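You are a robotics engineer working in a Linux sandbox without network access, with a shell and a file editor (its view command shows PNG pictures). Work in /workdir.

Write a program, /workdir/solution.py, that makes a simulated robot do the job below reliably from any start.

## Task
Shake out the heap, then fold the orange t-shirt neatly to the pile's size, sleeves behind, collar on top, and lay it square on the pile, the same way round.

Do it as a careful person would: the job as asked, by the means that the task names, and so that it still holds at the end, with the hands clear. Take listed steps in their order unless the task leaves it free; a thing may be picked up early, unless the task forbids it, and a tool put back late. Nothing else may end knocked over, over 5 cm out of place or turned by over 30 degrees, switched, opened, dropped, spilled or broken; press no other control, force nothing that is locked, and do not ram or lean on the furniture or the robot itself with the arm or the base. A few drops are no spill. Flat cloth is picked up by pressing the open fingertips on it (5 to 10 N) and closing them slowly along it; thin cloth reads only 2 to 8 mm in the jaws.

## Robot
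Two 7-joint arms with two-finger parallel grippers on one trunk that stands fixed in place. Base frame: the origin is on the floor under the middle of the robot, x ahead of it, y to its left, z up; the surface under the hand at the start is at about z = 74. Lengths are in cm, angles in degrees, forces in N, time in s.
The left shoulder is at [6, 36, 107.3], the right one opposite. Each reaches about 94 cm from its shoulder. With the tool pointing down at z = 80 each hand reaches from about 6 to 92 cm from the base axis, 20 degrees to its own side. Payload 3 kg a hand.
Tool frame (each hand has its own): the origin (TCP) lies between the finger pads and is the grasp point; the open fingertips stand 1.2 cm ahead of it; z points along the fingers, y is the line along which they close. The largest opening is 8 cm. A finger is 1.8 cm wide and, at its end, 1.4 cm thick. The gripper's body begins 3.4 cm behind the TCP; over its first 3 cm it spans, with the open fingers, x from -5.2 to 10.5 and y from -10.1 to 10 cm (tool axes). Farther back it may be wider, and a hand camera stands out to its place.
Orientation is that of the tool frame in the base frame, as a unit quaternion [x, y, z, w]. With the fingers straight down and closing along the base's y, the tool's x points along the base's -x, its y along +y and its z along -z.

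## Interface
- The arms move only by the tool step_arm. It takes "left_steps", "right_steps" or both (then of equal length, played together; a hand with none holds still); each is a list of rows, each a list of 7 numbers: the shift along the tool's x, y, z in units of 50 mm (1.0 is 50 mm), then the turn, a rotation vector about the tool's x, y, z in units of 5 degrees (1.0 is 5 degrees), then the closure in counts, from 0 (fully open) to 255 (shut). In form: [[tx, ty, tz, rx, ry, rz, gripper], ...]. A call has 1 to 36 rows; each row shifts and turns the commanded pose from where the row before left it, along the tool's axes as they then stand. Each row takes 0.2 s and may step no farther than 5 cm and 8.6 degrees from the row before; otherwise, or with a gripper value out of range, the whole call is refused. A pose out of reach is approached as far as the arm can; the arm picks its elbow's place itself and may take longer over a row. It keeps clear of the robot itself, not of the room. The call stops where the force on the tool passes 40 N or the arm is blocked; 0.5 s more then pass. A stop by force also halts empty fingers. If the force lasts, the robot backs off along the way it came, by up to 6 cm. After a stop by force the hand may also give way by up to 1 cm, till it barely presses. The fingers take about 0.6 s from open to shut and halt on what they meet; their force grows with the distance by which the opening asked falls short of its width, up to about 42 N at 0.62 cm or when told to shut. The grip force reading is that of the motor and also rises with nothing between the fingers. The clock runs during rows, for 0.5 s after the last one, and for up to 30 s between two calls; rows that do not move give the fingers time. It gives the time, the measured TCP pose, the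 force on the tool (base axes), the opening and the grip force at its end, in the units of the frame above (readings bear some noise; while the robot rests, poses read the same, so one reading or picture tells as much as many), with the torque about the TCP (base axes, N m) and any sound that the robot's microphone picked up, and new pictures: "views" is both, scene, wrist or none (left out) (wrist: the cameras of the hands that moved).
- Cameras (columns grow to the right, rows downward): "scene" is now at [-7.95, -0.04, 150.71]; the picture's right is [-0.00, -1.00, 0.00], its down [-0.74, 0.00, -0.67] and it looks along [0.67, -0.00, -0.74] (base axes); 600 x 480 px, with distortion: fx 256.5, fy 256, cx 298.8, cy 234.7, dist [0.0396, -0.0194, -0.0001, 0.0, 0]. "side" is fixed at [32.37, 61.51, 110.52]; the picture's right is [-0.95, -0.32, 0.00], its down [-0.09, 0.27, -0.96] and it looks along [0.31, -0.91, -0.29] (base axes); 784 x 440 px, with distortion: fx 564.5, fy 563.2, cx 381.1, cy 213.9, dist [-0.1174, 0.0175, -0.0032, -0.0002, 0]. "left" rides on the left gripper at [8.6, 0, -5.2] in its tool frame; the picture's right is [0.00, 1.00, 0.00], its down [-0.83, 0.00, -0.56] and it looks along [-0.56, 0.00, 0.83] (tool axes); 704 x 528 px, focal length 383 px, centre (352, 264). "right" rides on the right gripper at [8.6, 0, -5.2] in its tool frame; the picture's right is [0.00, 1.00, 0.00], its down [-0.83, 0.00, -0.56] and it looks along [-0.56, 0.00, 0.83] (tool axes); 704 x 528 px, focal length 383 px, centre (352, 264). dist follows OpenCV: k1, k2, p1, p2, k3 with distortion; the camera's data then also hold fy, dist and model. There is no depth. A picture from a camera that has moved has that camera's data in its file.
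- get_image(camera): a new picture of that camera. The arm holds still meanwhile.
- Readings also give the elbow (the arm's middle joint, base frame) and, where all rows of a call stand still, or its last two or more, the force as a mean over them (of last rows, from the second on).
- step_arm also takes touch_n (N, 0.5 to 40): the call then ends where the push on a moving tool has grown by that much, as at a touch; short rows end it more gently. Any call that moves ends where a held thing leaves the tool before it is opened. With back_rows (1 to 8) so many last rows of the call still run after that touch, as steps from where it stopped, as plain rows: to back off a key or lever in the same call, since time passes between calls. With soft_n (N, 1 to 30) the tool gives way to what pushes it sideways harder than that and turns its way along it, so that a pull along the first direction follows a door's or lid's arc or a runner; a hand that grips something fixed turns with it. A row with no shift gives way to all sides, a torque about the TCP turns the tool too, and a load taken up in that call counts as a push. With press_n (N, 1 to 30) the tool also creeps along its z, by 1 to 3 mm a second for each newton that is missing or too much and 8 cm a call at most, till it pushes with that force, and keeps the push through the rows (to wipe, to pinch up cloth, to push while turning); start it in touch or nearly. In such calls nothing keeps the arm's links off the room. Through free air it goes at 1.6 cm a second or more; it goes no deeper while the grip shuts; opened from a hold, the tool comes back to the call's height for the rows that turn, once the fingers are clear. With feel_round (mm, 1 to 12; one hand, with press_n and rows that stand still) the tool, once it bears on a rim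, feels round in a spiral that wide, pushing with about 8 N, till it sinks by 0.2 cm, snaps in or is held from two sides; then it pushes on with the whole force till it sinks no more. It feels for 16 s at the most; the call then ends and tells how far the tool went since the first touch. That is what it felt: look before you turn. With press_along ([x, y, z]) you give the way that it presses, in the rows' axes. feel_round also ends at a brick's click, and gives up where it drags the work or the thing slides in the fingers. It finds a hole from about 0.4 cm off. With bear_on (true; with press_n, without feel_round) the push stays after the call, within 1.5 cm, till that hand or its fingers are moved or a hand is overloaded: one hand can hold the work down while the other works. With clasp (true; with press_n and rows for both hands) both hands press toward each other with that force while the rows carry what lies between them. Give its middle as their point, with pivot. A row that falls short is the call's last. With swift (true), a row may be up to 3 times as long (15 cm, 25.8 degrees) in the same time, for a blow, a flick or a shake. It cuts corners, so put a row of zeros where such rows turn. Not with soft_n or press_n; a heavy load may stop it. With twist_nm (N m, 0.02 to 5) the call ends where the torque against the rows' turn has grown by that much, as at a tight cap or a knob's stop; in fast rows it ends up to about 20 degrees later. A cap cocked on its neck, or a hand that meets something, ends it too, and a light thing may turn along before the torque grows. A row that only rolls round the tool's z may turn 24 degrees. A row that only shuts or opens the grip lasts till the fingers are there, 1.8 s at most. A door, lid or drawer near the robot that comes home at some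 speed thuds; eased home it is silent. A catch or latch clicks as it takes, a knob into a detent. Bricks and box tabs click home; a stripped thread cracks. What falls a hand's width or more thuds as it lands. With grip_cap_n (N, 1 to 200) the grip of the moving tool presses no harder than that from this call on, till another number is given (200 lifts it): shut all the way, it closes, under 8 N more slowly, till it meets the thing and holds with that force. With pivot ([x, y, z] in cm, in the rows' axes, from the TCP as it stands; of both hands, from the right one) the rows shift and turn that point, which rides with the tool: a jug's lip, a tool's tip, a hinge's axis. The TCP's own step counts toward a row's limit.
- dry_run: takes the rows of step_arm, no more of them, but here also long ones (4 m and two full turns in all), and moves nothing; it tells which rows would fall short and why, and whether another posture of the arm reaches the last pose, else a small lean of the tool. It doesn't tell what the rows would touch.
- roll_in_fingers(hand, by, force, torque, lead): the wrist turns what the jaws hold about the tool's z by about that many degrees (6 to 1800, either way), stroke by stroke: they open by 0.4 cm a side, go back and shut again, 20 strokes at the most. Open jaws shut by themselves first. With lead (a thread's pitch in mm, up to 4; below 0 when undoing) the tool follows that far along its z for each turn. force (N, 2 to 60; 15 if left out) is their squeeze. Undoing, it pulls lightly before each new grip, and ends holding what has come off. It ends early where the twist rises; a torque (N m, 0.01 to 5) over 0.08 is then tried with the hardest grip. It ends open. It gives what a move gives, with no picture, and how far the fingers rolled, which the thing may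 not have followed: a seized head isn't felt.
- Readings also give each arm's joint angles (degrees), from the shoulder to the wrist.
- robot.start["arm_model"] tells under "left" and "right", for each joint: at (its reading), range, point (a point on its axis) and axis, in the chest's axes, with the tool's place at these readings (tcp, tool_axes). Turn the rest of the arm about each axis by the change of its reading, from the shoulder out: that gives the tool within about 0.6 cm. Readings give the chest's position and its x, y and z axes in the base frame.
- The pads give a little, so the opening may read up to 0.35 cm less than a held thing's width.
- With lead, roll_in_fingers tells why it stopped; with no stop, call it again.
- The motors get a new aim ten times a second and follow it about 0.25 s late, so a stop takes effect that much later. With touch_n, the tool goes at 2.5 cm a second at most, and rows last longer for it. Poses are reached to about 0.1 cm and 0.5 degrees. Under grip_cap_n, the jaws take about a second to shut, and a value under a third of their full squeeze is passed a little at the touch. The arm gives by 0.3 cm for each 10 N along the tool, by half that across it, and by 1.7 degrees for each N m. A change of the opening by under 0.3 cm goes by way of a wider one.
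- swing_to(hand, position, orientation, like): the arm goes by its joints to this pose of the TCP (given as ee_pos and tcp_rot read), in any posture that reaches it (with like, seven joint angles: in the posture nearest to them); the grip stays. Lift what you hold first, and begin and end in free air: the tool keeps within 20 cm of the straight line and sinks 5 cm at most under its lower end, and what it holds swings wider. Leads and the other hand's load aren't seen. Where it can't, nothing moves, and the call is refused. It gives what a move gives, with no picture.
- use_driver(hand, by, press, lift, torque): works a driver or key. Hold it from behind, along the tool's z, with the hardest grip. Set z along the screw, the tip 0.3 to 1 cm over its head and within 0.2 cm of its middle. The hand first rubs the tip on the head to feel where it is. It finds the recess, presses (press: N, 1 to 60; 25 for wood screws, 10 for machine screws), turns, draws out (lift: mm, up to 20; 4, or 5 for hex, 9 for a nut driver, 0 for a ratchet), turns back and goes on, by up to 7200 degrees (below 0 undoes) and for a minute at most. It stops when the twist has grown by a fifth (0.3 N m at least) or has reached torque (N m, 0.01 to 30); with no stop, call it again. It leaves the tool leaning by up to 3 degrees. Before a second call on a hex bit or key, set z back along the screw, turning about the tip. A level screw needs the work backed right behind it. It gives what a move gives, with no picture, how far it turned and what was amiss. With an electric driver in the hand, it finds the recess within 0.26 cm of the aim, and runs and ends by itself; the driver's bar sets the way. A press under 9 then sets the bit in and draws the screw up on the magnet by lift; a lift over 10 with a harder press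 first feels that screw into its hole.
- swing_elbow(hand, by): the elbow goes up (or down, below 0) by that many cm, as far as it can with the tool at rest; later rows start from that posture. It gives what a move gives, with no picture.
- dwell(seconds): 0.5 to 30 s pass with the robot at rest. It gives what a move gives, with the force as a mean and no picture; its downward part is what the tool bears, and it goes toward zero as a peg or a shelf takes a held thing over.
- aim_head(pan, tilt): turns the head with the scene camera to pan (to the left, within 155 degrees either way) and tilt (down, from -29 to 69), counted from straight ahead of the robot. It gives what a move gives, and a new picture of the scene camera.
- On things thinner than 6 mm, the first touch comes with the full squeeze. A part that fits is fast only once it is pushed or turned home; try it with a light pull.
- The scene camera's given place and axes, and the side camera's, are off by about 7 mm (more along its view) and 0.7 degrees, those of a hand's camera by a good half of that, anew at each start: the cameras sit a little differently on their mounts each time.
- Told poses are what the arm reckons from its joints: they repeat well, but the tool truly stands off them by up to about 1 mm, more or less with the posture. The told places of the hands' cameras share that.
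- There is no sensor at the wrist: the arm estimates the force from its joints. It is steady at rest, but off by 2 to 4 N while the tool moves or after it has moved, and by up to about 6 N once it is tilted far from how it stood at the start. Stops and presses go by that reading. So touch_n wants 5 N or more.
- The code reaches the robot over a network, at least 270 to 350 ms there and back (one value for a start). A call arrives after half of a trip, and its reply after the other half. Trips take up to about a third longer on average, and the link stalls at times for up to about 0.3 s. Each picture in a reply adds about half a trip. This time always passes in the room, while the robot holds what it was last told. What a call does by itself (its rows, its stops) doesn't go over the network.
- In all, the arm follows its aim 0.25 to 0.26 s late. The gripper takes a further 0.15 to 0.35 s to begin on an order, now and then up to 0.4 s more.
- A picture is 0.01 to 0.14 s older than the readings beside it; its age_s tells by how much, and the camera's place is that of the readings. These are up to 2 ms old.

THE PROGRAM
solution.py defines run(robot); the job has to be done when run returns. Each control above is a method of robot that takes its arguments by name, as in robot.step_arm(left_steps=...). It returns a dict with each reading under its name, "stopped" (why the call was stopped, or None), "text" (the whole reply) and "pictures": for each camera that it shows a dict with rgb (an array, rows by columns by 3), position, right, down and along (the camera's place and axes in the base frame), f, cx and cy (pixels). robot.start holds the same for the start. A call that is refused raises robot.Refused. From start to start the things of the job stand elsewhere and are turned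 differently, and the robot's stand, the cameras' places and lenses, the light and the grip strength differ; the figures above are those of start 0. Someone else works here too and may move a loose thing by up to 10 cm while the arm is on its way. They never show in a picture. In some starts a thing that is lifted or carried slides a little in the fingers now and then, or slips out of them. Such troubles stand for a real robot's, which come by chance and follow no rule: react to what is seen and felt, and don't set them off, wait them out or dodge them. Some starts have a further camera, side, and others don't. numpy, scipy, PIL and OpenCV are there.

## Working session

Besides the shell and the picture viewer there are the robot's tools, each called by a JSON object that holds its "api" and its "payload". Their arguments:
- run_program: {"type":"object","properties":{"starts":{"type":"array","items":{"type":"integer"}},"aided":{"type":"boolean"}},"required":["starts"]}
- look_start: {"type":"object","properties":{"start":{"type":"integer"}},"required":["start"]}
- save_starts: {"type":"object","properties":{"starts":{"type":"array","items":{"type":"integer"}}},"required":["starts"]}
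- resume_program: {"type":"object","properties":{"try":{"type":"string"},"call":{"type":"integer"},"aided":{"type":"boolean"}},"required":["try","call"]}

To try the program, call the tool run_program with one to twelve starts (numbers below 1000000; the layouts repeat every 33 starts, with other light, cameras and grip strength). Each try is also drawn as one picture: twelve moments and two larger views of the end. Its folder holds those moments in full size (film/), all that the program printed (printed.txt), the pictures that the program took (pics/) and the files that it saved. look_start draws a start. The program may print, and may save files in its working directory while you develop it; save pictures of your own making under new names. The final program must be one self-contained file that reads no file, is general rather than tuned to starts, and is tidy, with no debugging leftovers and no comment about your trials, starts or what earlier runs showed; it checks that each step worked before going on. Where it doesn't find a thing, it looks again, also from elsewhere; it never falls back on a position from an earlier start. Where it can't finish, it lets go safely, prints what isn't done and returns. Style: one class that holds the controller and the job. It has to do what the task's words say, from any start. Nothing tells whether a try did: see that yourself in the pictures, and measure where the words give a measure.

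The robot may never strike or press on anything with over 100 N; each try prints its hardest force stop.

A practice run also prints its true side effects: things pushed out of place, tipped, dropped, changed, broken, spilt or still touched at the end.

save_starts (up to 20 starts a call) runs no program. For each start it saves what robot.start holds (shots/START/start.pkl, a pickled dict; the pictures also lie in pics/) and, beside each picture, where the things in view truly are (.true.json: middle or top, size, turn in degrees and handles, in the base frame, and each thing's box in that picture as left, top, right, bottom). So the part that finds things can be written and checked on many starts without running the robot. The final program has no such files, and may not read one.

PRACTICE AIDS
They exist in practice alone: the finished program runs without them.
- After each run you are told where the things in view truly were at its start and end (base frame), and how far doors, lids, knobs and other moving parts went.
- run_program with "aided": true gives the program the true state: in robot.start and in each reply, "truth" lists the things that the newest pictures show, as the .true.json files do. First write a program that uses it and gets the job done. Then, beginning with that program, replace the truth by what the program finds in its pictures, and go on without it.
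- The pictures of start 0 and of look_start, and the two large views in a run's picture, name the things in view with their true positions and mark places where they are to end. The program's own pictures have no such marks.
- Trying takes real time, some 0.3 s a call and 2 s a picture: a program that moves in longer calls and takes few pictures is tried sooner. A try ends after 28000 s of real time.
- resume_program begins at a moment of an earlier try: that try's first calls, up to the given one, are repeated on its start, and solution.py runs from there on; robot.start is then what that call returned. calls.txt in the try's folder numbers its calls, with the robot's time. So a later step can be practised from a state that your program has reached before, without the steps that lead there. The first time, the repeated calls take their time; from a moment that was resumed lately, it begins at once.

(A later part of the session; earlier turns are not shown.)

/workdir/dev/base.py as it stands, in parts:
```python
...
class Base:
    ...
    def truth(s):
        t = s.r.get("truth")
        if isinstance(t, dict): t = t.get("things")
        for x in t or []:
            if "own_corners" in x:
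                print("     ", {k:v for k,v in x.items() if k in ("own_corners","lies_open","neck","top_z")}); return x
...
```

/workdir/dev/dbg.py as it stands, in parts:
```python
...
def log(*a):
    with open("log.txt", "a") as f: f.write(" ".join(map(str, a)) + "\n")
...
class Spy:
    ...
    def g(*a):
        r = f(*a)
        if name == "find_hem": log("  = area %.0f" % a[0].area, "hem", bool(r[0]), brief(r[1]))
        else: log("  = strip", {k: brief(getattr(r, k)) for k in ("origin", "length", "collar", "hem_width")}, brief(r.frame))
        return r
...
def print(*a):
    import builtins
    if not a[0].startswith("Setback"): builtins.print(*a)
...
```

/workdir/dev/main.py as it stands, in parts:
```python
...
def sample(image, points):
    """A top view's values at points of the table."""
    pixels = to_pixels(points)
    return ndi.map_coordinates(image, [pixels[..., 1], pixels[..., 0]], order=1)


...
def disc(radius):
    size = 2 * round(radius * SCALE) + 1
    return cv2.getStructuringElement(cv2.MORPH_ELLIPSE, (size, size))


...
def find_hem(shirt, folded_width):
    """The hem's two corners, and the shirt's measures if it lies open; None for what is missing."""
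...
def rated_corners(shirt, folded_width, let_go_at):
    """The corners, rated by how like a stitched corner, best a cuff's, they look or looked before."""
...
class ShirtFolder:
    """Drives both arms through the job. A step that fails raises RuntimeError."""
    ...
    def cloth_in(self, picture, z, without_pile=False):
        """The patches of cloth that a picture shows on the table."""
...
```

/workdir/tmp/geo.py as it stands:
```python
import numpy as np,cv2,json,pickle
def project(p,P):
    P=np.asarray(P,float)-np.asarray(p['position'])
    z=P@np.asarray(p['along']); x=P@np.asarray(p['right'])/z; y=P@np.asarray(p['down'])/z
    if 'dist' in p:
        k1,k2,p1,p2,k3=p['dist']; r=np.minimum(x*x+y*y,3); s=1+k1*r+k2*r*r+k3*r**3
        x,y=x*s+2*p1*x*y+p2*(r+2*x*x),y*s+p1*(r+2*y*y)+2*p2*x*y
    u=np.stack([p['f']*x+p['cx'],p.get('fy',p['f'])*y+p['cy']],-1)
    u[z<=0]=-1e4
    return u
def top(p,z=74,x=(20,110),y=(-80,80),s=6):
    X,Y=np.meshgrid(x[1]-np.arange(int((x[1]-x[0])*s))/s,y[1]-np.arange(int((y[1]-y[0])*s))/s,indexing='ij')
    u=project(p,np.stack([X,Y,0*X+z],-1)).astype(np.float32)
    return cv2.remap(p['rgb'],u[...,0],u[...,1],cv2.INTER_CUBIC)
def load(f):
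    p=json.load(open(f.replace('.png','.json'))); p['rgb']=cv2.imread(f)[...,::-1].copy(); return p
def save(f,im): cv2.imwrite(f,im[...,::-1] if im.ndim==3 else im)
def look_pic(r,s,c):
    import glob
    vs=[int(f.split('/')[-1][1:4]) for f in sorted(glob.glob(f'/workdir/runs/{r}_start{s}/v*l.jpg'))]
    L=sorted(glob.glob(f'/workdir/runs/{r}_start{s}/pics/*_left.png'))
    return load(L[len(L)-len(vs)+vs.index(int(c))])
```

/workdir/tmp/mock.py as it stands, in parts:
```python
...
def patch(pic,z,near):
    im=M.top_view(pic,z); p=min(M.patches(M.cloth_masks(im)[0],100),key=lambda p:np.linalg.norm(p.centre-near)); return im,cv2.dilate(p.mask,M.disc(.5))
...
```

View /workdir/tmp/m.png

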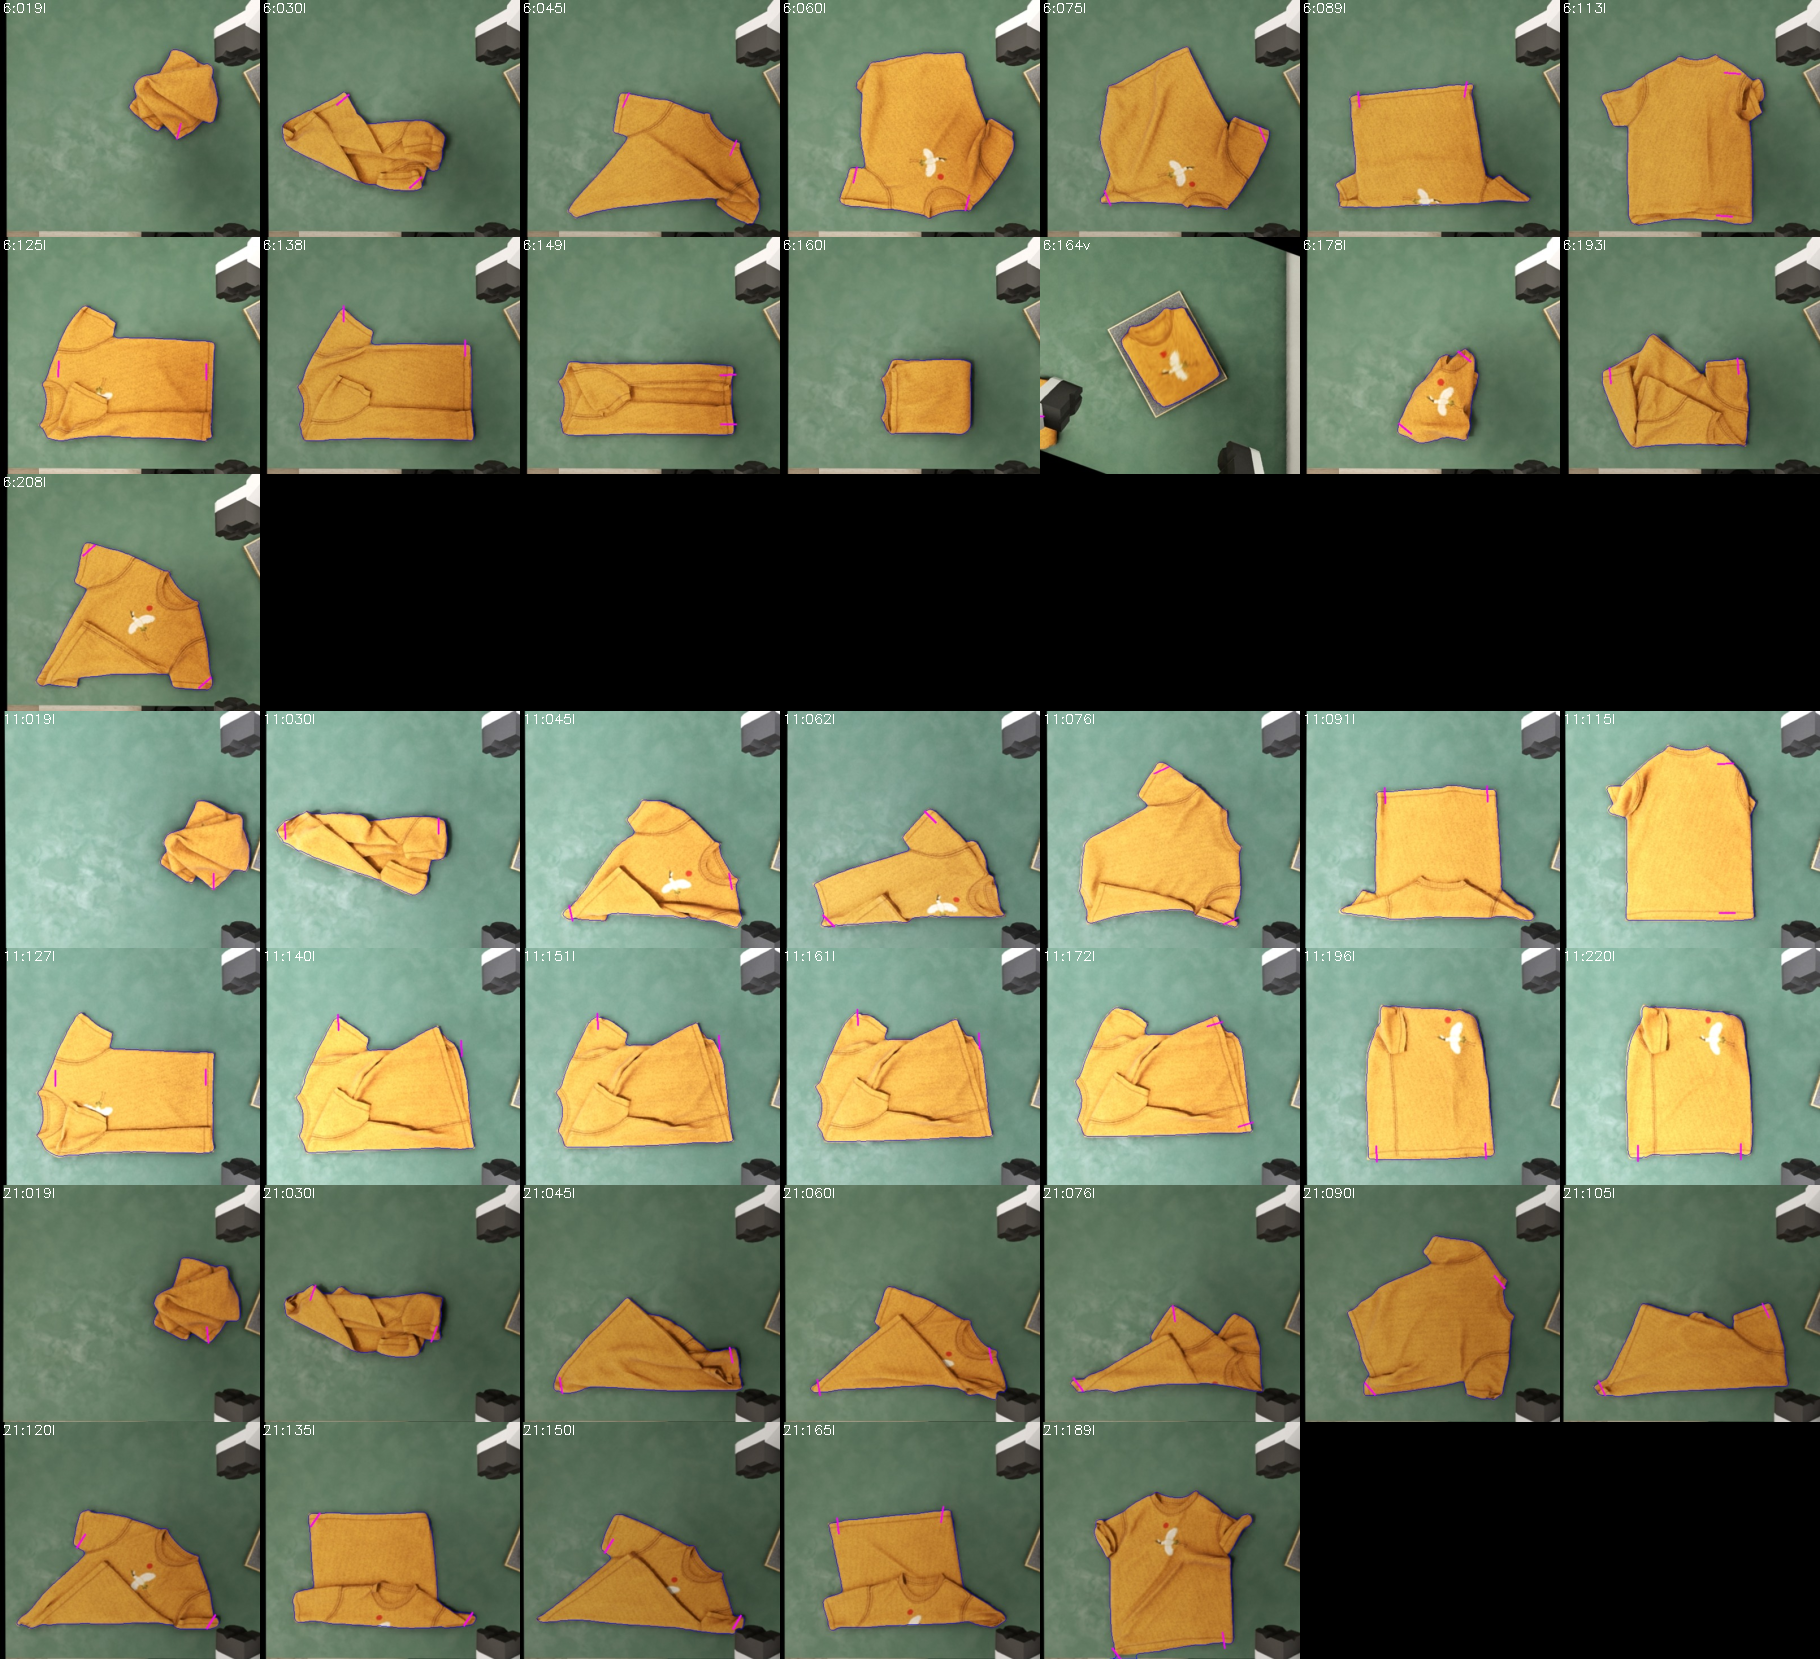

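```bash
cd /workdir; cat dev/x3.py dev/st.sh; cat tmp/kin.py | head -70; sed -n 195,222p runs/028_start6/log.txt | cut -c1-260; cat tmp/mock.py | head -80
```

```text
import ast
def snap(self, name, cams=("scene", "side")):
    for c in cams:
        try: cv2.imwrite(f"s{self.robot.n:03d}{name}_{c}.jpg", np.asarray(self.robot.get_image(camera=c)["pictures"][c]["rgb"], np.uint8)[..., ::-1])
        except Exception as e: log("nosnap", e)
def setup(robot, state):
    s = ShirtFolder(robot); d = dict(state)
    s.camera_error = {k: np.array(v) for k, v in d.pop("camera_error").items()}; s.table = np.array(d.pop("table"))
    s.pile = SimpleNamespace(**{k: np.array(v) if isinstance(v, list) else v for k, v in d.pop("pile").items()}); s.pile.axis = unit(s.pile.axis)
    vars(s).update(d)
    s.opening = {h: round(s.readings[h + "_finger_gap"] - .2) for h in HANDS}
    return s
R = lambda *a, **k: {"right": spot("right", *a, **k)}
#!/bin/bash
# st.sh RUN_startS : writes dev/st.py with the surveyed state of that try
echo "STATE = $(grep '  state' /workdir/runs/$1/log.txt | sed -n 2p | sed 's/  state //')" > /workdir/dev/st.py
import numpy as np,pickle,sys
sys.path.insert(0,'/workdir/dev')
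from base import down,Rot
M=pickle.load(open('/workdir/shots/0/start.pkl','rb'))['arm_model']
def fk(h,q):
    m=M[h]; R=np.eye(3); t=np.zeros(3); P=[];A=[]
    for p,a,q0,qq in zip(m['point'],m['axis'],m['at'],q):
        p=np.array(p)+[0,0,107.3]; a=np.array(a); P.append(R@p+t); A.append(R@a)
        r=Rot.from_rotvec(a/np.linalg.norm(a)*np.radians(qq-q0)).as_matrix()
        t=t+R@(p-r@p); R=R@r
    return R@(np.array(m['tcp'])+[0,0,107.3])+t, R@np.array(m['tool_axes']).T, np.array(P),np.array(A)
def ik(h,p,R,q=None):
    m=M[h]; q=np.array(m['at'] if q is None else q,float); lo,hi=np.array(m['range']).T
    for i in range(150):
        t,r,P,A=fk(h,q); e=np.r_[(p-t)/30,(R*Rot.from_matrix(r).inv()).as_rotvec()]
        if np.linalg.norm(e)<1e-3: break
        J=np.vstack([np.cross(A,t-P).T/30,A.T]); d=J.T@np.linalg.solve(J@J.T+.002*np.eye(6),e)
        d*=min(1,.12/np.abs(d).max()); q=np.clip(q+np.degrees(d),lo,hi)
    return q,np.linalg.norm(e),P
if __name__=='__main__':
    for z in (75.5,90,105,115,125,135,145):
      out=[]
      for pitch in(-25,0,20,40,60):
        ok=[r for r in range(20,104,2) if ik('right',np.array([6+r,-36,z]),down(0,pitch))[1]<.005]
        out.append((pitch,ok[0],ok[-1]) if ok else None)
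      print(z,out)
    for p,R in [((55,15,95),down(60,90)),((50,5,95),down(60,90)),((55,15,95),down(70,60)),((45,-5,95),down(50,70))]:
        q,e,P=ik('right',np.array(p),R); print(q.round(),e,P[[3,4,6]].round())
#155 [1983s t=470.5] fold_in_half | l [58.1, 25.0, 78.4] F[2, 1, 2] g0.19/37 e[30, 37, 130] | r [45.7, 24.9, 78.2] F[-1, -2, -1] g0.27/38 e[25, -13, 121] 
#156 [2000s t=475.0] let_go | l [58.1, 35.2, 98.0] F[2, 1, -1] g2.01/0 e[15, 36, 139] | r [46.0, 14.8, 98.0] F[1, 2, 1] g1.98/0 e[22, -24, 133] 
#157 [2002s t=478.5] swing | r [50.0, -27.7, 102.0] F[-1, 2, -1] g1.98/0 e[7, -36, 140] 
#158 [2003s t=480.1] picture_from | l [58.1, 35.1, 98.0] F[3, 0, 1] g7.98/0 e[15, 36, 139] 
#159 [2005s t=484.1] swing | l [57.0, 13.0, 118.0] F[1, 1, 2] g7.98/0 e[17, 27, 137] 
#160 get_image {'camera': 'left'}
      truth {'top_z': 78.3, 'own_corners': [[56.2, 26.4, 74.6], [49.4, 27.7, 75.8], [58.5, 19.6, 75.4], [49.3, 19.5, 75.5]], 'lies_open': 0.26, 'neck': [52.4, 28.7, 74.2]}
  = strip {'origin': [43.43, 7.0], 'length': 22.68, 'collar': 8.7, 'hem_width': 18.71} {'centre': [52.74, 18.28], 'axis': [0.01, 1.0], 'length': 22.68, 'width': 18.99, 'fill': 0.94, 'notch': 0.96}
#161 [2008s t=488.2] swing | l [50.0, 64.3, 102.0] F[2, 0, 1] g7.98/0 e[13, 40, 139] 
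#162 [2009s t=489.8] picture_from | r [50.0, -27.7, 102.0] F[1, -1, 0] g7.98/0 e[7, -36, 140] 
#163 [2011s t=492.8] swing | r [64.2, -21.3, 118.0] F[-2, 0, 0] g7.98/0 e[10, -33, 140] 
#164 get_image {'camera': 'right'}
      truth {'top_z': 78.3, 'own_corners': [[56.2, 26.4, 74.6], [49.4, 27.7, 75.8], [58.5, 19.6, 75.4], [49.3, 19.5, 75.5]], 'lies_open': 0.26, 'neck': [52.4, 28.7, 74.2]}
  = top {'centre': [68.09, -22.65], 'axis': [0.87, 0.5], 'length': 22.5, 'width': 18.59, 'fill': 0.93, 'notch': 1.02}
  state {'camera_error': {'left': [-0.13, 0.1], 'right': [-0.38, -0.07]}, 'table': [[35.14, -55.86], [116.43, 73.71]], 'pile': {'centre': [68.09, -22.65], 'axis': [0.87, 0.5], 'length': 22.5, 'width': 18.59, 'fill': 0.93, 'notch': 1.02}, 'pile_z': 79.05, 'near
  > pinch [{'right': {'at': [52.68, 11.34], 'yaw': -0.54, 'lean': [0.0, 0.0]}}] {'width': 8, 'clear': 6}
#165 [2015s t=499.4] touch | r [52.5, 11.4, 80.1] F[0, 1, -1] g7.98/0 e[29, -21, 125] 
#166 [2029s t=502.4] touch | r [52.6, 11.5, 76.1] F[1, 0, 2] g7.98/0 e[30, -20, 122] STOP row 6 (right hand): the force on the tool changed by as much as was a
#167 [2069s t=506.4] close | r [52.7, 11.6, 76.1] F[1, 2, 7] g0.91/37 e[30, -20, 122] 
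#168 [2086s t=508.1] close | r [52.7, 11.5, 76.2] F[1, 0, 6] g0.91/38 e[30, -20, 122] 
#169 [2114s t=510.9] lay_on_pile | r [52.7, 11.4, 99.9] F[0, 0, -1] g0.91/37 e[24, -24, 132] 
#170 [2159s t=515.9] lay_on_pile | r [85.9, -12.4, 93.8] F[-1, 0, 0] g0.84/35 e[37, -32, 117] 
#171 [2196s t=520.2] lay_on_pile | r [64.4, -24.7, 83.5] F[-1, 1, -1] g0.8/35 e[28, -43, 130] STOP row 16 (right hand): the arm was blocked; the commanded pose is now t
  > recover ['stopped in row 16 (right hand): the arm was blocked; the commanded pose is now the measured one'] {}
    at ['run', 'lay_on_pile', 'move'] | []
#172 [2223s t=523.6] recover | r [53.0, 22.3, 81.9] F[0, 1, -1] g0.8/35 e[30, -17, 117] 
#173 [2247s t=527.8] let_go | r [53.1, 22.2, 98.0] F[1, 2, -2] g2.05/0 e[28, -18, 124] 
#174 [2252s t=532.1] let_go | l [50.0, 64.2, 102.1] F[2, 0, 1] g2.01/0 e[13, 40, 139] 
import sys,pickle,json,runpy,numpy as np,os,cv2
sys.path.insert(0,'/workdir/dev')
from geo import load
import main as M, kin
from scipy.spatial.transform import Rotation as Rot
def patch(pic,z,near):
    im=M.top_view(pic,z); p=min(M.patches(M.cloth_masks(im)[0],100),key=lambda p:np.linalg.norm(p.centre-near)); return im,cv2.dilate(p.mask,M.disc(.5))
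def poly(P):
    im=np.zeros((770,1400,3),np.uint8); im[:]=(230,150,50); return im,cv2.fillPoly(im[...,0]*0,[M.to_pixels(P).astype(np.int32)],1)
class Mock:
    class Refused(Exception): pass
    def __init__(s,no):
        s.start=pickle.load(open(f'/workdir/shots/{no}/start.pkl','rb')); s.r=dict(s.start); sc=s.start['pictures']['scene']
        s.pc=np.array(json.load(open('/workdir/tmp/tab.json'))[str(no)][1]); s.pile=patch(sc,79.2,s.pc); s.pile=(s.pile[0],cv2.erode(s.pile[1],M.disc(1.2))); s.dy=max(s.pc[1]+45,6)-13
        import glob; L=sorted(glob.glob('/workdir/runs/008_start13/pics/*left.png'))
        s.states=[patch(sc,77,s.pc+[0,35])]+[patch(load(f),74.3,[60,13]) for f in L[1:]+['/workdir/runs/009_start13/pics/042_left.png']*3]
        s.states+=[poly([(38,-8),(64,-8),(64,15),(69,15),(72,22),(58,32),(52,35),(47.5,33),(43,35),(38,32)]),poly([(38,-8),(57,-8),(57,32),(52,35),(47.5,33),(43,35),(38,32)]),poly([(38,-9),(57,-9),(57,13),(38,13)]),poly([(0,0),(1,1),(0,1)])]
        s.k=0; s.q={h:np.array(kin.M[h]['at'],float) for h in M.HANDS}; s.shut=False
    def step_arm(s,views=None,swift=False,**kw):
        r=s.r=dict(s.r); r['stopped']=None
        for h in M.HANDS:
            rows=kw.get(h+'_steps')
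            if rows is None: continue
            assert 1<=len(rows)<=36; json.dumps(rows)
            p=np.array(r[h+'_ee_pos']); R=Rot.from_quat(r[h+'_tcp_rot']); worst=0
            for w in rows:
                k=3 if swift else 1
                assert np.linalg.norm(w[:3])<=k and np.linalg.norm(w[3:6])*5<=8.6*k and 0<=w[6]<=255,w
                p=p+R.apply(w[:3])*5; R=R*Rot.from_rotvec(np.radians(w[3:6])*5)
                s.q[h],e,_=kin.ik(h,p,R,s.q[h]*.9+.1*np.array(kin.M[h]['at']))
                if e>.02: s.q[h],e,_=kin.ik(h,p,R,np.r_[kin.M[h]['at'][:6],-45])
                if e>.02 and e>worst: worst=e; wp=p
                if 'touch_n' in kw and (p[2]>100 or p[2]<80.5 and np.linalg.norm(p[:2]-s.pc)<8): r['stopped']='force changed by as much as was asked'; break
            if worst: print('IK',h,wp.round(),round(worst,2),s.q[h].round())
            if p[2]<75.4: p[2]=75.4
            r[h+'_ee_pos']=p.round(2).tolist(); r[h+'_tcp_rot']=R.as_quat().tolist(); r[h+'_finger_gap']=max(.3,round(8*(1-w[6]/255),2)); n=len(rows); r[h+'_gripper_force']=40*(w[6]>250)
        shut=min(r[h+'_finger_gap'] for h in M.HANDS)<.5
        if s.shut and not shut: s.k=min(s.k+1,len(s.states)-1)
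        s.shut=shut
        r['time']=round(r['time']+n*.2+.9,1); r['pictures']={}
        return r
    def get_image(s,camera):
        p=dict(s.start['pictures'][camera])
        if camera in M.HANDS:
            R=Rot.from_quat(s.r[camera+'_tcp_rot']); p.update(position=(s.r[camera+'_ee_pos']+R.apply([8.6,0,-5.2])).tolist(),right=R.apply([0,1,0]).tolist(),down=R.apply([-.829,0,-.559]).tolist(),along=R.apply([-.559,0,.829]).tolist())
            v,u=np.indices((528,704)); ray=(u-349)[...,None]/383*p['right']+(v-262)[...,None]/383*p['down']+p['along']; p.update(f=383,cx=352,cy=264)
            out=np.zeros((528,704,3),np.uint8); out[:]=(100,140,115)
            for (im,m),z,dy in((s.states[s.k],74.4,s.dy*(s.k>0)),(s.pile,79.2,0)):
                q=M.to_pixels((p['position']+ray*(z-p['position'][2])/ray[...,2:])[...,:2]-[0,dy]).astype(np.float32)
                k=cv2.remap(m,q[...,0],q[...,1],0)>0; out[k]=cv2.remap(im,q[...,0],q[...,1],cv2.INTER_CUBIC)[k]
            p['rgb']=out
        return {'pictures':{camera:p},'stopped':None,'text':''}
    def swing_to(s,hand,position,orientation,like):
        json.dumps([position,orientation,like]); s.r={**s.r,hand+'_ee_pos':position,hand+'_tcp_rot':orientation,'stopped':None,'pictures':{}}; return s.r
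    def aim_head(s,**k): return {**s.r,'pictures':s.start['pictures']}
    def dwell(s,**k): return s.r
if __name__=='__main__':
    os.makedirs('/workdir/tmp/mock',exist_ok=True); os.chdir('/workdir/tmp/mock'); os.system('rm -f *')
    runpy.run_path('/workdir/solution.py')['run'](Mock(int(sys.argv[1]) if sys.argv[1:] else 13))
```

```bash
cd /workdir; python3 - <<'P'
import pickle,json,glob,numpy as np
s=pickle.load(open('shots/6/start.pkl','rb'))
m=s['arm_model']['right']
print(m if len(str(m))<2500 else str(m)[:2500])
for i in range(33):
    f=glob.glob(f'shots/{i}/**/*scene.true.json',recursive=True)[0]
    t=json.load(open(f)); th=t['things'] if isinstance(t,dict) else t
    if i==0: print(th)
P
```

```text
{'at': [24.85, -4.63, 4.87, 123.8, 0.47, 60.76, 29.44], 'range': [[-164.0, 164.0], [-99.0, 99.0], [-164.0, 164.0], [6.0, 174.0], [-164.0, 164.0], [-33.0, 179.0], [-209.0, 119.0]], 'point': [[6.0, -36.0, 0.0], [6.0, -36.0, 0.0], [3.69, -37.07, 31.5], [10.83, -32.99, 32.16], [43.48, -14.46, 20.63], [43.48, -14.46, 20.63], [51.15, -10.12, 9.94]], 'axis': [[0.0, 0.0, 1.0], [-0.4202, 0.9074, 0.0], [-0.0732, -0.0339, 0.9967], [-0.4955, 0.8686, -0.0069], [0.7599, 0.4297, -0.4878], [-0.492, 0.8706, 0.0003], [0.0005, 0.0007, -1.0]], 'slides': [False, False, False, False, False, False, False], 'tcp': [51.15, -10.11, -0.06], 'tool_axes': [[-1.0, -0.0007, -0.0005], [-0.0007, 1.0, 0.0007], [0.0005, 0.0007, -1.0]]}
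[{'name': 'orange painting t-shirt', 'centre': [63.2, 6.9, 76.2], 'corners': [[52.2, 4.9, 75.5], [63.8, -2.6, 75.7], [73.8, 10.3, 75.0], [57.4, 18.4, 74.5]], 'top_z': 80.5, 'own_corners': [[58.2, 4.5, 74.3], [63.6, 7.5, 74.2], [66.6, 0.8, 74.1], [58.5, 18.3, 74.2]], 'lies_open': 0.22, 'neck': [67.7, 10.5, 74.2], 'box': [251, 206, 306, 247]}, {'name': 'folded orange t-shirt', 'centre': [63.5, -30.5, 78.1], 'size': [18.9, 22.9, 2.1], 'yaw': -83.0, 'tilt': 0, 'foot_top_z': [77.1, 79.2], 'box': [349, 200, 409, 242]}, {'name': 'folded orange t-shirt', 'centre': [64.6, -29.6, 76.0], 'size': [18.9, 22.9, 2.1], 'yaw': -86.0, 'tilt': 0, 'foot_top_z': [74.8, 77.2], 'box': [348, 207, 404, 245]}, {'name': 'shirt pile board', 'centre': [63.9, -30.0, 74.5], 'size': [22.0, 27.0, 1.0], 'yaw': -85.0, 'tilt': 0, 'foot_top_z': [74.0, 75.0], 'box': [340, 200, 414, 254]}]
```

```bash
cd /workdir; sed -n '/^#127 /,/^#140 /p' runs/028_start11/log.txt | cut -c1-220; python3 - <<'P'
import re,glob
# gaps after each pinch and at the end of the move for the fold lifts
for run in ('026','027','028'):
  for d in sorted(glob.glob(f'/workdir/runs/{run}_start*'),key=lambda d:int(d.split('start')[1])):
    try: L=open(d+'/log.txt').read().split('\n')
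    except: continue
    out=[];on=False
    for i,l in enumerate(L):
        if "'flaw'" in l: out.append('\n    FLAT');on=True
        if '= strip' in l: out.append('| S')
        if on and re.search(r'\] (lift|lay_down|fold_second_side|fold_in_half|lay_on_pile) ',l): out.append(l.split('] ')[1][:6]+':'+','.join(re.findall(r' g([\d.]+)/',l)))
    print(d[-11:],' '.join(out))
P
```

```text
#127 get_image {'camera': 'left'}
      truth {'top_z': 77.0, 'own_corners': [[44.8, -0.9, 75.6], [63.4, -1.8, 74.2], [72.8, 32.1, 74.7], [50.3, 34.1, 74.8]], 'lies_open': 0.79, 'neck': [47.7, 41.1, 74.2]}
  = strip {'origin': [38.24, -2.15], 'length': 44.61, 'collar': 9.72, 'hem_width': 25.5} {'centre': [55.32, 20.03], 'axis': [0.0, 1.0], 'length': 44.54, 'width': 35.9, 'fill': 0.74, 'notch': 0.98}
  > pinch [{'left': {'at': [57.0, 37.9], 'yaw': -89.54, 'lean': [-0.06, 8.0]}, 'right': {'at': [57.31, -0.19], 'yaw': 90.46, 'lean': [0.06, -8.0]}}] {}
#128 [1435s t=362.3] touch | l [57.1, 38.1, 78.6] F[1, 0, 2] g3.97/0 e[27, 31, 132] | r [57.2, -0.2, 78.4] F[0, -1, 0] g3.99/0 e[29, -23, 126] 
#129 [1442s t=364.8] touch | l [57.1, 38.0, 75.6] F[1, 0, 2] g3.97/0 e[29, 31, 130] | r [57.2, -0.2, 75.6] F[-1, 0, 1] g3.99/0 e[30, -22, 124] STOP row 4 (left hand): the force on the tool changed by as much as was as
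#130 [1483s t=372.1] close | l [57.1, 38.0, 75.6] F[0, -2, 6] g0.36/11 e[29, 31, 130] | r [57.2, -0.1, 75.6] F[0, 1, 7] g0.21/42 e[30, -22, 124] 
#131 [1491s t=373.8] close | l [57.1, 38.0, 75.6] F[3, 0, 4] g0.36/11 e[29, 31, 130] | r [57.2, -0.2, 75.6] F[-1, 1, 4] g0.21/42 e[30, -22, 124] 
#132 [1501s t=375.7] close | l [57.1, 38.0, 75.6] F[1, 0, 4] g0.29/42 e[29, 31, 130] 
#133 [1520s t=379.3] lift | l [58.0, 37.8, 118.0] F[1, 0, 0] g0.29/42 e[10, 37, 140] | r [58.1, -0.2, 117.9] F[0, 0, 0] g0.21/42 e[20, -29, 136] 
#134 [1534s t=382.1] shake | l [58.0, 37.8, 118.0] F[0, 1, -1] g0.29/42 e[10, 38, 140] | r [58.1, -0.2, 117.9] F[0, 1, 0] g0.21/42 e[20, -29, 136] 
#135 [1565s t=387.4] lay_down | l [39.9, 38.2, 76.6] F[0, 2, 1] g0.29/42 e[24, 39, 134] | r [40.0, -0.5, 76.6] F[-1, 0, -1] g0.21/42 e[21, -20, 132] 
#136 [1580s t=392.0] let_go | l [45.8, 48.1, 98.1] F[0, 0, 1] g1.98/0 e[4, 42, 139] | r [45.9, -10.5, 98.0] F[-1, 0, 1] g2.01/0 e[10, -33, 140] 
#137 [1581s t=393.9] swing | r [50.0, -31.2, 102.0] F[-1, 1, 0] g2.01/0 e[6, -36, 140] 
#138 [1582s t=395.7] picture_from | l [45.8, 48.1, 98.1] F[1, 0, 1] g8.0/0 e[4, 42, 139] 
#139 [1584s t=398.7] swing | l [57.0, 9.6, 118.0] F[1, 0, 1] g8.0/0 e[18, 25, 136] 
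#140 get_image {'camera': 'left'}
026_start11 
/027_start0 
    FLAT lift |:0.26,0.26 lay_do:0.26,0.26 
    FLAT lift |:0.2,0.32 lay_do:0.2,0.32 | S fold_s:0.23,0.29 | S | S fold_i:0.35,0.17 | S lift |:0.32,0.17 lay_do:0.32,0.17 lift |:0.35,0.35 lay_do:0.35,0.32 lift |:0.32,0.35 lay_do:0.32,0.32 lift |:0.35,0.32 lay_do:0.35,0.32 lift |:0.32,0.26 lay_do:0.29,0.26 
    FLAT
/027_start3 
    FLAT lift |:0.31,0.33 lay_do:0.3,0.3 lift |:0.36,0.3 lay_do:0.36,0.28 lift |:0.32,0.38 lay_do:0.31,0.36 
    FLAT lift |:0.36,0.33 lay_do:0.37,0.33 
    FLAT lift |:0.34,0.19 lay_do:0.34,0.18 lift |:0.33,0.35 lay_do:0.33,0.34 lift |:0.35,0.36 lay_do:0.35,0.35 lift |:0.25,0.25 lay_do:0.25,0.25 
    FLAT lift |:0.3,0.31 lay_do:0.31,0.31
/027_start4 
    FLAT lift |:0.34,0.34 lay_do:0.34,0.34 
    FLAT lift |:0.34,0.39 lay_do:0.34,0.36 | S fold_s:0.26,0.33 | S lift |:0.35,0.33 lay_do:0.35,0.33 lift |:0.33,0.4 lay_do:0.33,0.39 lift |:0.35,0.29 lay_do:0.35,0.29 
    FLAT lift |:0.33,0.33 lay_do:0.33,0.31 | S fold_s:0.34,0.34 | S fold_i:0.35,0.29 | S lay_on:1.01 lay_on:1.01 lay_on:1.01 lay_on:8.0 lay_on:8.0
/027_start6 
    FLAT lift |:0.3,0.3 lay_do:0.3,0.27 lift |:0.34,0.38 lay_do:0.34,0.38 lift |:0.34,0.42 lay_do:0.34,0.38 lift |:0.38,0.27 lay_do:0.38,0.27 lift |:0.34,0.34 lay_do:0.34,0.34 lift |:0.23,0.34 lay_do:0.23,0.34 
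    FLAT lift |:0.3,0.27 lay_do:0.3,0.27 
    FLAT lift |:0.3,0.3 lay_do:0.3,0.3 lift |:0.3,0.34 lay_do:0.3,0.34 lift |:0.34,0.34 lay_do:0.34,0.3 lift |:0.19,0.3 lay_do:0.19,0.3 
    FLAT
/027_start7 
    FLAT lift |:0.32,0.32 lay_do:0.35,0.32 
    FLAT 
    FLAT 
    FLAT 
    FLAT 
    FLAT
027_start11 
    FLAT lift |:0.29,0.27 lay_do:0.29,0.27 
    FLAT lift |:0.3,0.36 lay_do:0.29,0.36 | S fold_s:0.23,0.32 | S fold_i:0.36,0.36 | S lift |:0.36,0.23 lay_do:0.36,0.21 lift |:0.32,0.51 lay_do:0.32,0.47 lift |:0.51,0.34 lay_do:0.51,0.32 
    FLAT lift |:0.23,0.3 lay_do:0.21,0.29 
    FLAT lift |:0.32,0.27 lay_do:0.32,0.27 | S fold_s:0.29,0.21
027_start15 
    FLAT lift |:0.28,0.32 lay_do:0.28,0.3 | S fold_s:0.37,0.3 | S fold_i:0.23,0.3 | S lay_on:0.99 lay_on:0.97 lay_on:0.97 lay_on:8.0 lay_on:8.0
027_start17 
    FLAT lift |:0.28,0.24 lay_do:0.28,0.24 
    FLAT 
    FLAT 
    FLAT 
    FLAT 
    FLAT
027_start19 
    FLAT lift |:0.33,0.29 lay_do:0.33,0.29 lift |:0.33,0.29 lay_do:0.33,0.27 
    FLAT lift |:0.33,0.23 lay_do:0.33,0.23 | S fold_s:0.26,0.36 | S fold_i:0.26,0.2 | S lay_on:0.92 lay_on:0.87 lay_on:0.87 lay_on:7.96 lay_on:7.96
027_start21 
    FLAT lift |:0.31,0.34 lay_do:0.31,0.34 lift |:0.31,0.29 lay_do:0.31,0.26 lift |:0.34,0.39 lay_do:0.34,0.39 lift |:0.36,0.52 lay_do:0.36,0.47 lift |:0.29,0.29 lay_do:0.29,0.29 lift |:0.47,0.36 lay_do:0.47,0.36 lift |:0.29,0.36 lay_do:0.29,0.34 
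    FLAT
027_start24 
    FLAT lift |:0.34,0.34 lay_do:0.34,0.31 lift |:0.34,0.28 lay_do:0.34,0.28 
    FLAT lift |:0.31,0.34 lay_do:0.31,0.34 
    FLAT lift |:0.31,0.34 lay_do:0.31,0.34 | S fold_s:0.31,0.25 | S lift |:0.34,0.34 lay_do:0.37,0.34 lift |:0.4,0.34 lay_do:0.4,0.34 lift |:0.34,0.37 lay_do:0.34,0.37 
    FLAT lift |:0.22,0.31 lay_do:0.22,0.31 lift |:0.25,0.34 lay_do:0.25,0.34
027_start29 
    FLAT lift |:0.34,0.22 lay_do:0.34,0.22 lift |:0.3,0.5 lay_do:0.29,0.5 lift |:0.26,0.29 lay_do:0.26,0.29 
    FLAT lift |:0.34,0.26 lay_do:0.32,0.24 | S fold_s:0.3,0.29 | S fold_i:0.22,0.3 | S lay_on:0.99 lay_on:0.94 lay_on:0.94 lay_on:7.95 lay_on:7.95
/028_start0 
    FLAT lift |:0.38,0.29 lay_do:0.38,0.29 | S lift |:0.29,0.38 lay_do:0.29,0.35 | S fold_s:0.29,0.29 | S fold_i:0.29,0.23 | S lay_on:1.1 lay_on:1.01 lay_on:0.99 lay_on:7.95 lay_on:7.95
/028_start1 
    FLAT lift |:0.39,0.28 lay_do:0.39,0.28 
    FLAT lift |:0.39,0.37 lay_do:0.39,0.36 | S lift |:0.32,0.39 lay_do:0.32,0.39 | S fold_s:0.3,0.25 | S fold_i:0.24,0.32 | S lay_on:0.84 lay_on:0.82 lay_on:0.82 lay_on:8.0 lay_on:8.0
/028_start2 
    FLAT lift |:0.35,0.34 lay_do:0.35,0.32 | S fold_s:0.26,0.3 | S fold_i:0.3,0.24 | S lay_on:0.94 lay_on:0.91 lay_on:0.91 lay_on:8.0 lay_on:8.0
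/028_start3 
    FLAT lift |:0.4,0.31 lay_do:0.4,0.31 | S lift |:0.31,0.25 lay_do:0.31,0.24 | S fold_s:0.29,0.24 | S fold_i:0.24,0.33 | S lay_on:1.03 lay_on:1.01 lay_on:1.01 lay_on:8.0 lay_on:8.0
/028_start5 
    FLAT lift |:0.34,0.34 lay_do:0.34,0.36 
    FLAT lift |:0.38,0.36 lay_do:0.38,0.34 | S lift |:0.32,0.34 lay_do:0.32,0.34 | S fold_s:0.25,0.3 | S fold_i:0.25,0.34 | S lay_on:1.08 lay_on:1.06 lay_on:1.04 lay_on:8.0 lay_on:8.0
/028_start6 
    FLAT lift |:0.3,0.3 lay_do:0.3,0.3 lift |:0.34,0.34 lay_do:0.34,0.34 lift |:0.23,0.27 lay_do:0.23,0.27 
    FLAT lift |:0.34,0.3 lay_do:0.34,0.3 | S lift |:0.34,0.34 lay_do:0.34,0.34 | S fold_s:0.23,0.3 | S fold_i:0.19,0.27 | S lay_on:0.91 lay_on:0.84 lay_on:0.8 lift |:0.42,0.3 lay_do:0.42,0.3 lift |:0.49,0.34 lay_do:0.46,0.34
/028_start7 
    FLAT lift |:0.26,0.29 lay_do:0.26,0.29 | S lift |:0.35,0.29 lay_do:0.35,0.29 | S fold_s:0.23,0.26 | S fold_i:0.26,0.23 | S lay_on:0.87 lay_on:0.78 lay_on:0.78 lay_on:8.0 lay_on:8.0
/028_start8 
    FLAT lift |:0.34,0.29 lay_do:0.36,0.29 | S lift |:0.34,0.26 lay_do:0.34,0.23 | S fold_s:0.29,0.26 | S fold_i:0.23,0.23 | S lay_on:0.86 lay_on:0.86 lay_on:0.86 lay_on:8.01 lay_on:8.01
028_start11 
    FLAT lift |:0.34,0.3 lay_do:0.34,0.29 | S lift |:0.29,0.21 lay_do:0.29,0.21 | S | S | S 
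    FLAT lift |:0.23,0.32 lay_do:0.23,0.3 lift |:0.29,0.29 lay_do:0.29,0.27
028_start13 
    FLAT lift |:0.37,0.33 lay_do:0.37,0.33 | S lift |:0.3,0.33 lay_do:0.3,0.33 | S fold_s:0.26,0.22 | S fold_i:0.22,0.26 | S lay_on:1.22 lay_on:1.07 lay_on:1.07 lay_on:7.99 lay_on:7.99
028_start21 
    FLAT lift |:0.26,0.34 lay_do:0.26,0.31
028_start24 
    FLAT lift |:0.31,0.34 lay_do:0.31,0.34 lift |:0.37,0.28 lay_do:0.37,0.28 lift |:0.31,0.28 lay_do:0.31,0.28 lift |:0.28,0.19 lay_do:0.28,0.19 
    FLAT lift |:0.31,0.28 lay_do:0.31,0.28 | S fold_s:0.22,0.31 | S | S fold_i:0.34,0.22 | S lay_on:0.96 lay_on:0.93 lay_on:0.93 lay_on:7.97 lay_on:7.97
```

```bash
cd /workdir; cat tmp/t8.py tmp/t10.py tmp/geo.py; for r in $(ls runs | cut -c1-3 | sort -u); do echo -n "$r:$(ls runs/${r}_*/v*l.jpg 2>/dev/null | wc -l) "; done; nproc; df -h /workdir | tail -1
```

```text
import sys,glob,ast,cv2,numpy as np
sys.path[:0]=['/workdir/dev','/workdir/tmp']
from geo import load,look_pic
from main import *
out=[]
for a in sys.argv[1:]:
    r,s,cs=a.split(':')
    for c in cs.split(','):
        p=look_pic(r,s,c); im=top_view(p,74.5); pa=patches(cloth_masks(im)[0],100)[0]; pa.image=im
        st=stitching(pa,im); cuffs=stitched_edges(pa,5.4,10.8); k=1.0; c0=to_pixels(pa.centre); v=cv2.getRectSubPix(im,(390,300),tuple(map(float,c0)))[...,::-1].copy()
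        for t in corners(pa):
            seam=max(st.take(t.index+w*np.arange(4,24),mode='wrap').mean() for w in (1,-1))
            cuff=max([0]+[e.score for e in cuffs for q in e.ends if q.index==t.index])
            q=(to_pixels(t.at)-c0+(195,150)).astype(int); cv2.circle(v,tuple(q.tolist()),2,(255,0,0),-1)
            cv2.putText(v,f'{seam*9.9:.0f}/{cuff*9.9:.0f}/{t.share*100:.0f}',(int(np.clip(q[0]-25,0,335)),int(q[1]+(14 if t.inward[0]>0 else -5))),0,.42,(255,255,255),1)
        out.append(v)
while len(out)%5: out.append(out[0]*0)
cv2.imwrite('tmp/m.png',np.vstack([np.hstack(out[i:i+5]) for i in range(0,len(out),5)]))
import sys,glob,re,ast,pickle,os,numpy as np
sys.path[:0]=['/workdir/dev','/workdir/tmp']
from geo import *
from main import *
r=sys.argv[1]; T=[];F=[]
for d in sorted(glob.glob(f'runs/{r}_start*')):
    s=d.split('start')[1]; L=open(d+'/log.txt').read(); st=ast.literal_eval(re.findall(r'  state (.*)',L)[1])
    for c,t in re.findall(r"#(\d+) get_image \{'camera': 'left'\}\n +truth (.*)\n  = area",L):
        t=ast.literal_eval(t); p=look_pic(r,s,c); p['position']=np.array(p['position'])-[*st['camera_error']['left'],0]
        im=top_view(p,74.5); m,pale=cloth_masks(im); m[int((125-st['table'][0][0])*7):]=0; pa=patches(m,100)[0]; pa.image=im; pa.face_up=0
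        H=np.array(t['own_corners'])[:2,:2]
        for e in stitched_edges(pa,26,38):
            E=np.array([q.at for q in e.ends]); err=min(np.linalg.norm(E-H,axis=1).max(),np.linalg.norm(E[::-1]-H,axis=1).max())
            f=measure_flat(pa,e.ends)
            if err<5 and not(f and f.flaw<5.5) and (e.score<.75 or e.length<29.5): print('true ',s,c,'score %.2f len %.1f err %.1f'%(e.score,e.length,err))
            if err>5 and (e.score>.5 or f and f.flaw<5.5): print('false',s,c,'score %.2f len %.1f err %.1f'%(e.score,e.length,err),f and round(f.flaw,1))
import numpy as np,cv2,json,pickle
def project(p,P):
    P=np.asarray(P,float)-np.asarray(p['position'])
    z=P@np.asarray(p['along']); x=P@np.asarray(p['right'])/z; y=P@np.asarray(p['down'])/z
    if 'dist' in p:
        k1,k2,p1,p2,k3=p['dist']; r=np.minimum(x*x+y*y,3); s=1+k1*r+k2*r*r+k3*r**3
        x,y=x*s+2*p1*x*y+p2*(r+2*x*x),y*s+p1*(r+2*y*y)+2*p2*x*y
    u=np.stack([p['f']*x+p['cx'],p.get('fy',p['f'])*y+p['cy']],-1)
    u[z<=0]=-1e4
    return u
def top(p,z=74,x=(20,110),y=(-80,80),s=6):
    X,Y=np.meshgrid(x[1]-np.arange(int((x[1]-x[0])*s))/s,y[1]-np.arange(int((y[1]-y[0])*s))/s,indexing='ij')
    u=project(p,np.stack([X,Y,0*X+z],-1)).astype(np.float32)
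    return cv2.remap(p['rgb'],u[...,0],u[...,1],cv2.INTER_CUBIC)
def load(f):
    p=json.load(open(f.replace('.png','.json'))); p['rgb']=cv2.imread(f)[...,::-1].copy(); return p
def save(f,im): cv2.imwrite(f,im[...,::-1] if im.ndim==3 else im)
def look_pic(r,s,c):
    import glob
    vs=[int(f.split('/')[-1][1:4]) for f in sorted(glob.glob(f'/workdir/runs/{r}_start{s}/v*l.jpg'))]
    L=sorted(glob.glob(f'/workdir/runs/{r}_start{s}/pics/*_left.png'))
    return load(L[len(L)-len(vs)+vs.index(int(c))])
003:0 004:0 005:0 006:0 007:0 008:0 009:0 010:37 011:0 012:64 013:63 014:1 015:2 016:1 017:1 018:1 019:1 020:2 021:0 022:1 023:1 024:1 025:3 026:3 027:150 028:131 2
/dev/vda        252G  2.6G   79G   4% /
```

```bash
cd /workdir; cat > tmp/ds.py <<'P'
# builds a data set of spread-phase looks with truth
import sys,glob,re,ast,pickle,os,numpy as np
sys.path[:0]=['/workdir/dev','/workdir/tmp']
from geo import *
from main import *
for r in sys.argv[1:]:
  D=[]
  for d in sorted(glob.glob(f'/workdir/runs/{r}_start*')):
    s=d.split('start')[1]; L=open(d+'/log.txt').read(); st=ast.literal_eval(re.findall(r'  state (.*)',L)[1])
    for m in re.finditer(r"#(\d+) get_image \{'camera': 'left'\}\n +truth (.*)\n  = area",L):
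        c,t=m.groups()
        t=ast.literal_eval(t); p=look_pic(r,s,c); p['position']=np.array(p['position'])-[*st['camera_error']['left'],0]
        f=ShirtFolder(SimpleNamespace(start={})); f.table=np.array(st['table']); f.pile=SimpleNamespace(**{k:np.array(v) if isinstance(v,list) else v for k,v in st['pile'].items()}); f.pile_z=st['pile_z']
        pa=f.cloth_in(p,74.5,True)[0]
        before=L[:m.start()].split('  = area')[-1]
        ld=re.findall(r'lay_down \| l (\[.*?\]).*?\| r (\[.*?\])',before)
        pa.image=cv2.imencode('.png',pa.image*cv2.dilate(pa.mask,disc(2))[...,None])[1]; pa.mask=cv2.imencode('.png',pa.mask)[1]
        D.append(dict(name=f'{r}:{s}:{c}',patch=pa,truth=t,width=st['pile']['width'],work_y=f.work_y,held=[np.array(ast.literal_eval(x))[:2] for x in ld[-1]] if ld else []))
  pickle.dump(D,open(f'/workdir/tmp/ds{r}.pkl','wb')); print(r,len(D))
P
python3 tmp/ds.py 027 028
cat > tmp/dsl.py <<'P'
import sys,glob,pickle,cv2,numpy as np
sys.path[:0]=['/workdir/dev','/workdir/tmp']
from main import *
def data(runs='*'):
    for f in sorted(glob.glob(f'/workdir/tmp/ds{runs}.pkl')):
        for d in pickle.load(open(f,'rb')):
            p=d['patch']; p.image=cv2.imdecode(p.image,-1); p.mask=cv2.imdecode(p.mask,-1); yield SimpleNamespace(**d); d.clear()
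P
cat > tmp/t11.py <<'P'
from dsl import *
rows=[]
def share(p,at,r):
    s=np.arange(-r,r+.01,.5); a=np.stack(np.meshgrid(s,s),-1).reshape(-1,2); a=a[np.linalg.norm(a,axis=1)<=r]; return sample(p.mask.astype(np.float32),at+a).mean()
for d in data():
    if d.patch.area<450: continue
    hem,flat=find_hem(d.patch,d.width)
    if hem: continue
    C=np.array(d.truth['own_corners'])[:,:2]; N=np.array(d.truth['neck'][:2])
    for t in rated_corners(d.patch,d.width,[(a,0) for a in d.held]):
        dh,dc,dn=np.linalg.norm(C[:2]-t.at,axis=1).min(),np.linalg.norm(C[2:]-t.at,axis=1).min(),np.linalg.norm(N-t.at)
        k='cuff' if dc<7 and dc<dh else 'hem' if dh<4 else 'collar' if dn<8 else 'other'
        rows.append((k,t.share,share(d.patch,t.at,5),share(d.patch,t.at,8),share(d.patch,t.at,12),t.seam,t.cuff,t.was_held,t.rating,dc))
pickle.dump(rows,open('/workdir/tmp/rows.pk','wb'))
for k in('cuff','hem','collar','other'):
    A=np.array([r[1:] for r in rows if r[0]==k],float); print(k,len(A)); print(np.percentile(A,[10,25,50,75,90],axis=0).round(2))
P
cd tmp; time python3 t11.py
```

```text
027 126
028 88
cuff 183
[[ 0.3   0.25  0.23  0.22  0.16  0.    0.   -3.04  0.57]
 [ 0.34  0.29  0.27  0.24  0.36  0.    0.   -2.62  0.89]
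 [ 0.36  0.31  0.29  0.27  0.75  0.17  0.   -2.19  1.36]
 [ 0.38  0.34  0.34  0.32  0.93  0.98  1.   -1.61  3.36]
 [ 0.41  0.38  0.4   0.39  0.99  1.    1.   -1.51  5.38]]
hem 104
[[ 0.26  0.19  0.16  0.15  0.3   0.    0.   -2.54 20.51]
 [ 0.31  0.24  0.2   0.18  0.61  0.    0.   -2.32 26.63]
 [ 0.33  0.29  0.28  0.28  0.87  0.    0.   -2.26 31.16]
 [ 0.36  0.33  0.33  0.33  0.99  0.    1.   -2.18 33.43]
 [ 0.38  0.37  0.4   0.37  1.    0.49  1.   -2.18 34.91]]
collar 117
[[ 0.34  0.29  0.28  0.27  0.26  0.    0.   -2.63  8.73]
 [ 0.37  0.35  0.35  0.36  0.69  0.44  0.   -2.32 13.41]
 [ 0.39  0.37  0.38  0.4   0.82  0.64  0.   -2.1  19.96]
 [ 0.4   0.38  0.39  0.41  0.92  0.77  0.   -1.94 21.38]
 [ 0.41  0.39  0.41  0.42  0.98  0.85  1.   -1.76 21.78]]
other 161
[[ 0.33  0.29  0.26  0.23  0.33  0.    0.   -2.83  8.3 ]
 [ 0.36  0.34  0.29  0.26  0.57  0.    0.   -2.63  9.39]
 [ 0.38  0.37  0.38  0.36  0.79  0.46  0.   -2.26 10.27]
 [ 0.4   0.39  0.44  0.46  0.9   0.98  0.   -1.72 35.29]
 [ 0.42  0.41  0.46  0.48  0.96  1.    1.   -1.57 38.69]]
real	0m14.595s
user	0m14.529s
sys	0m0.260s
```

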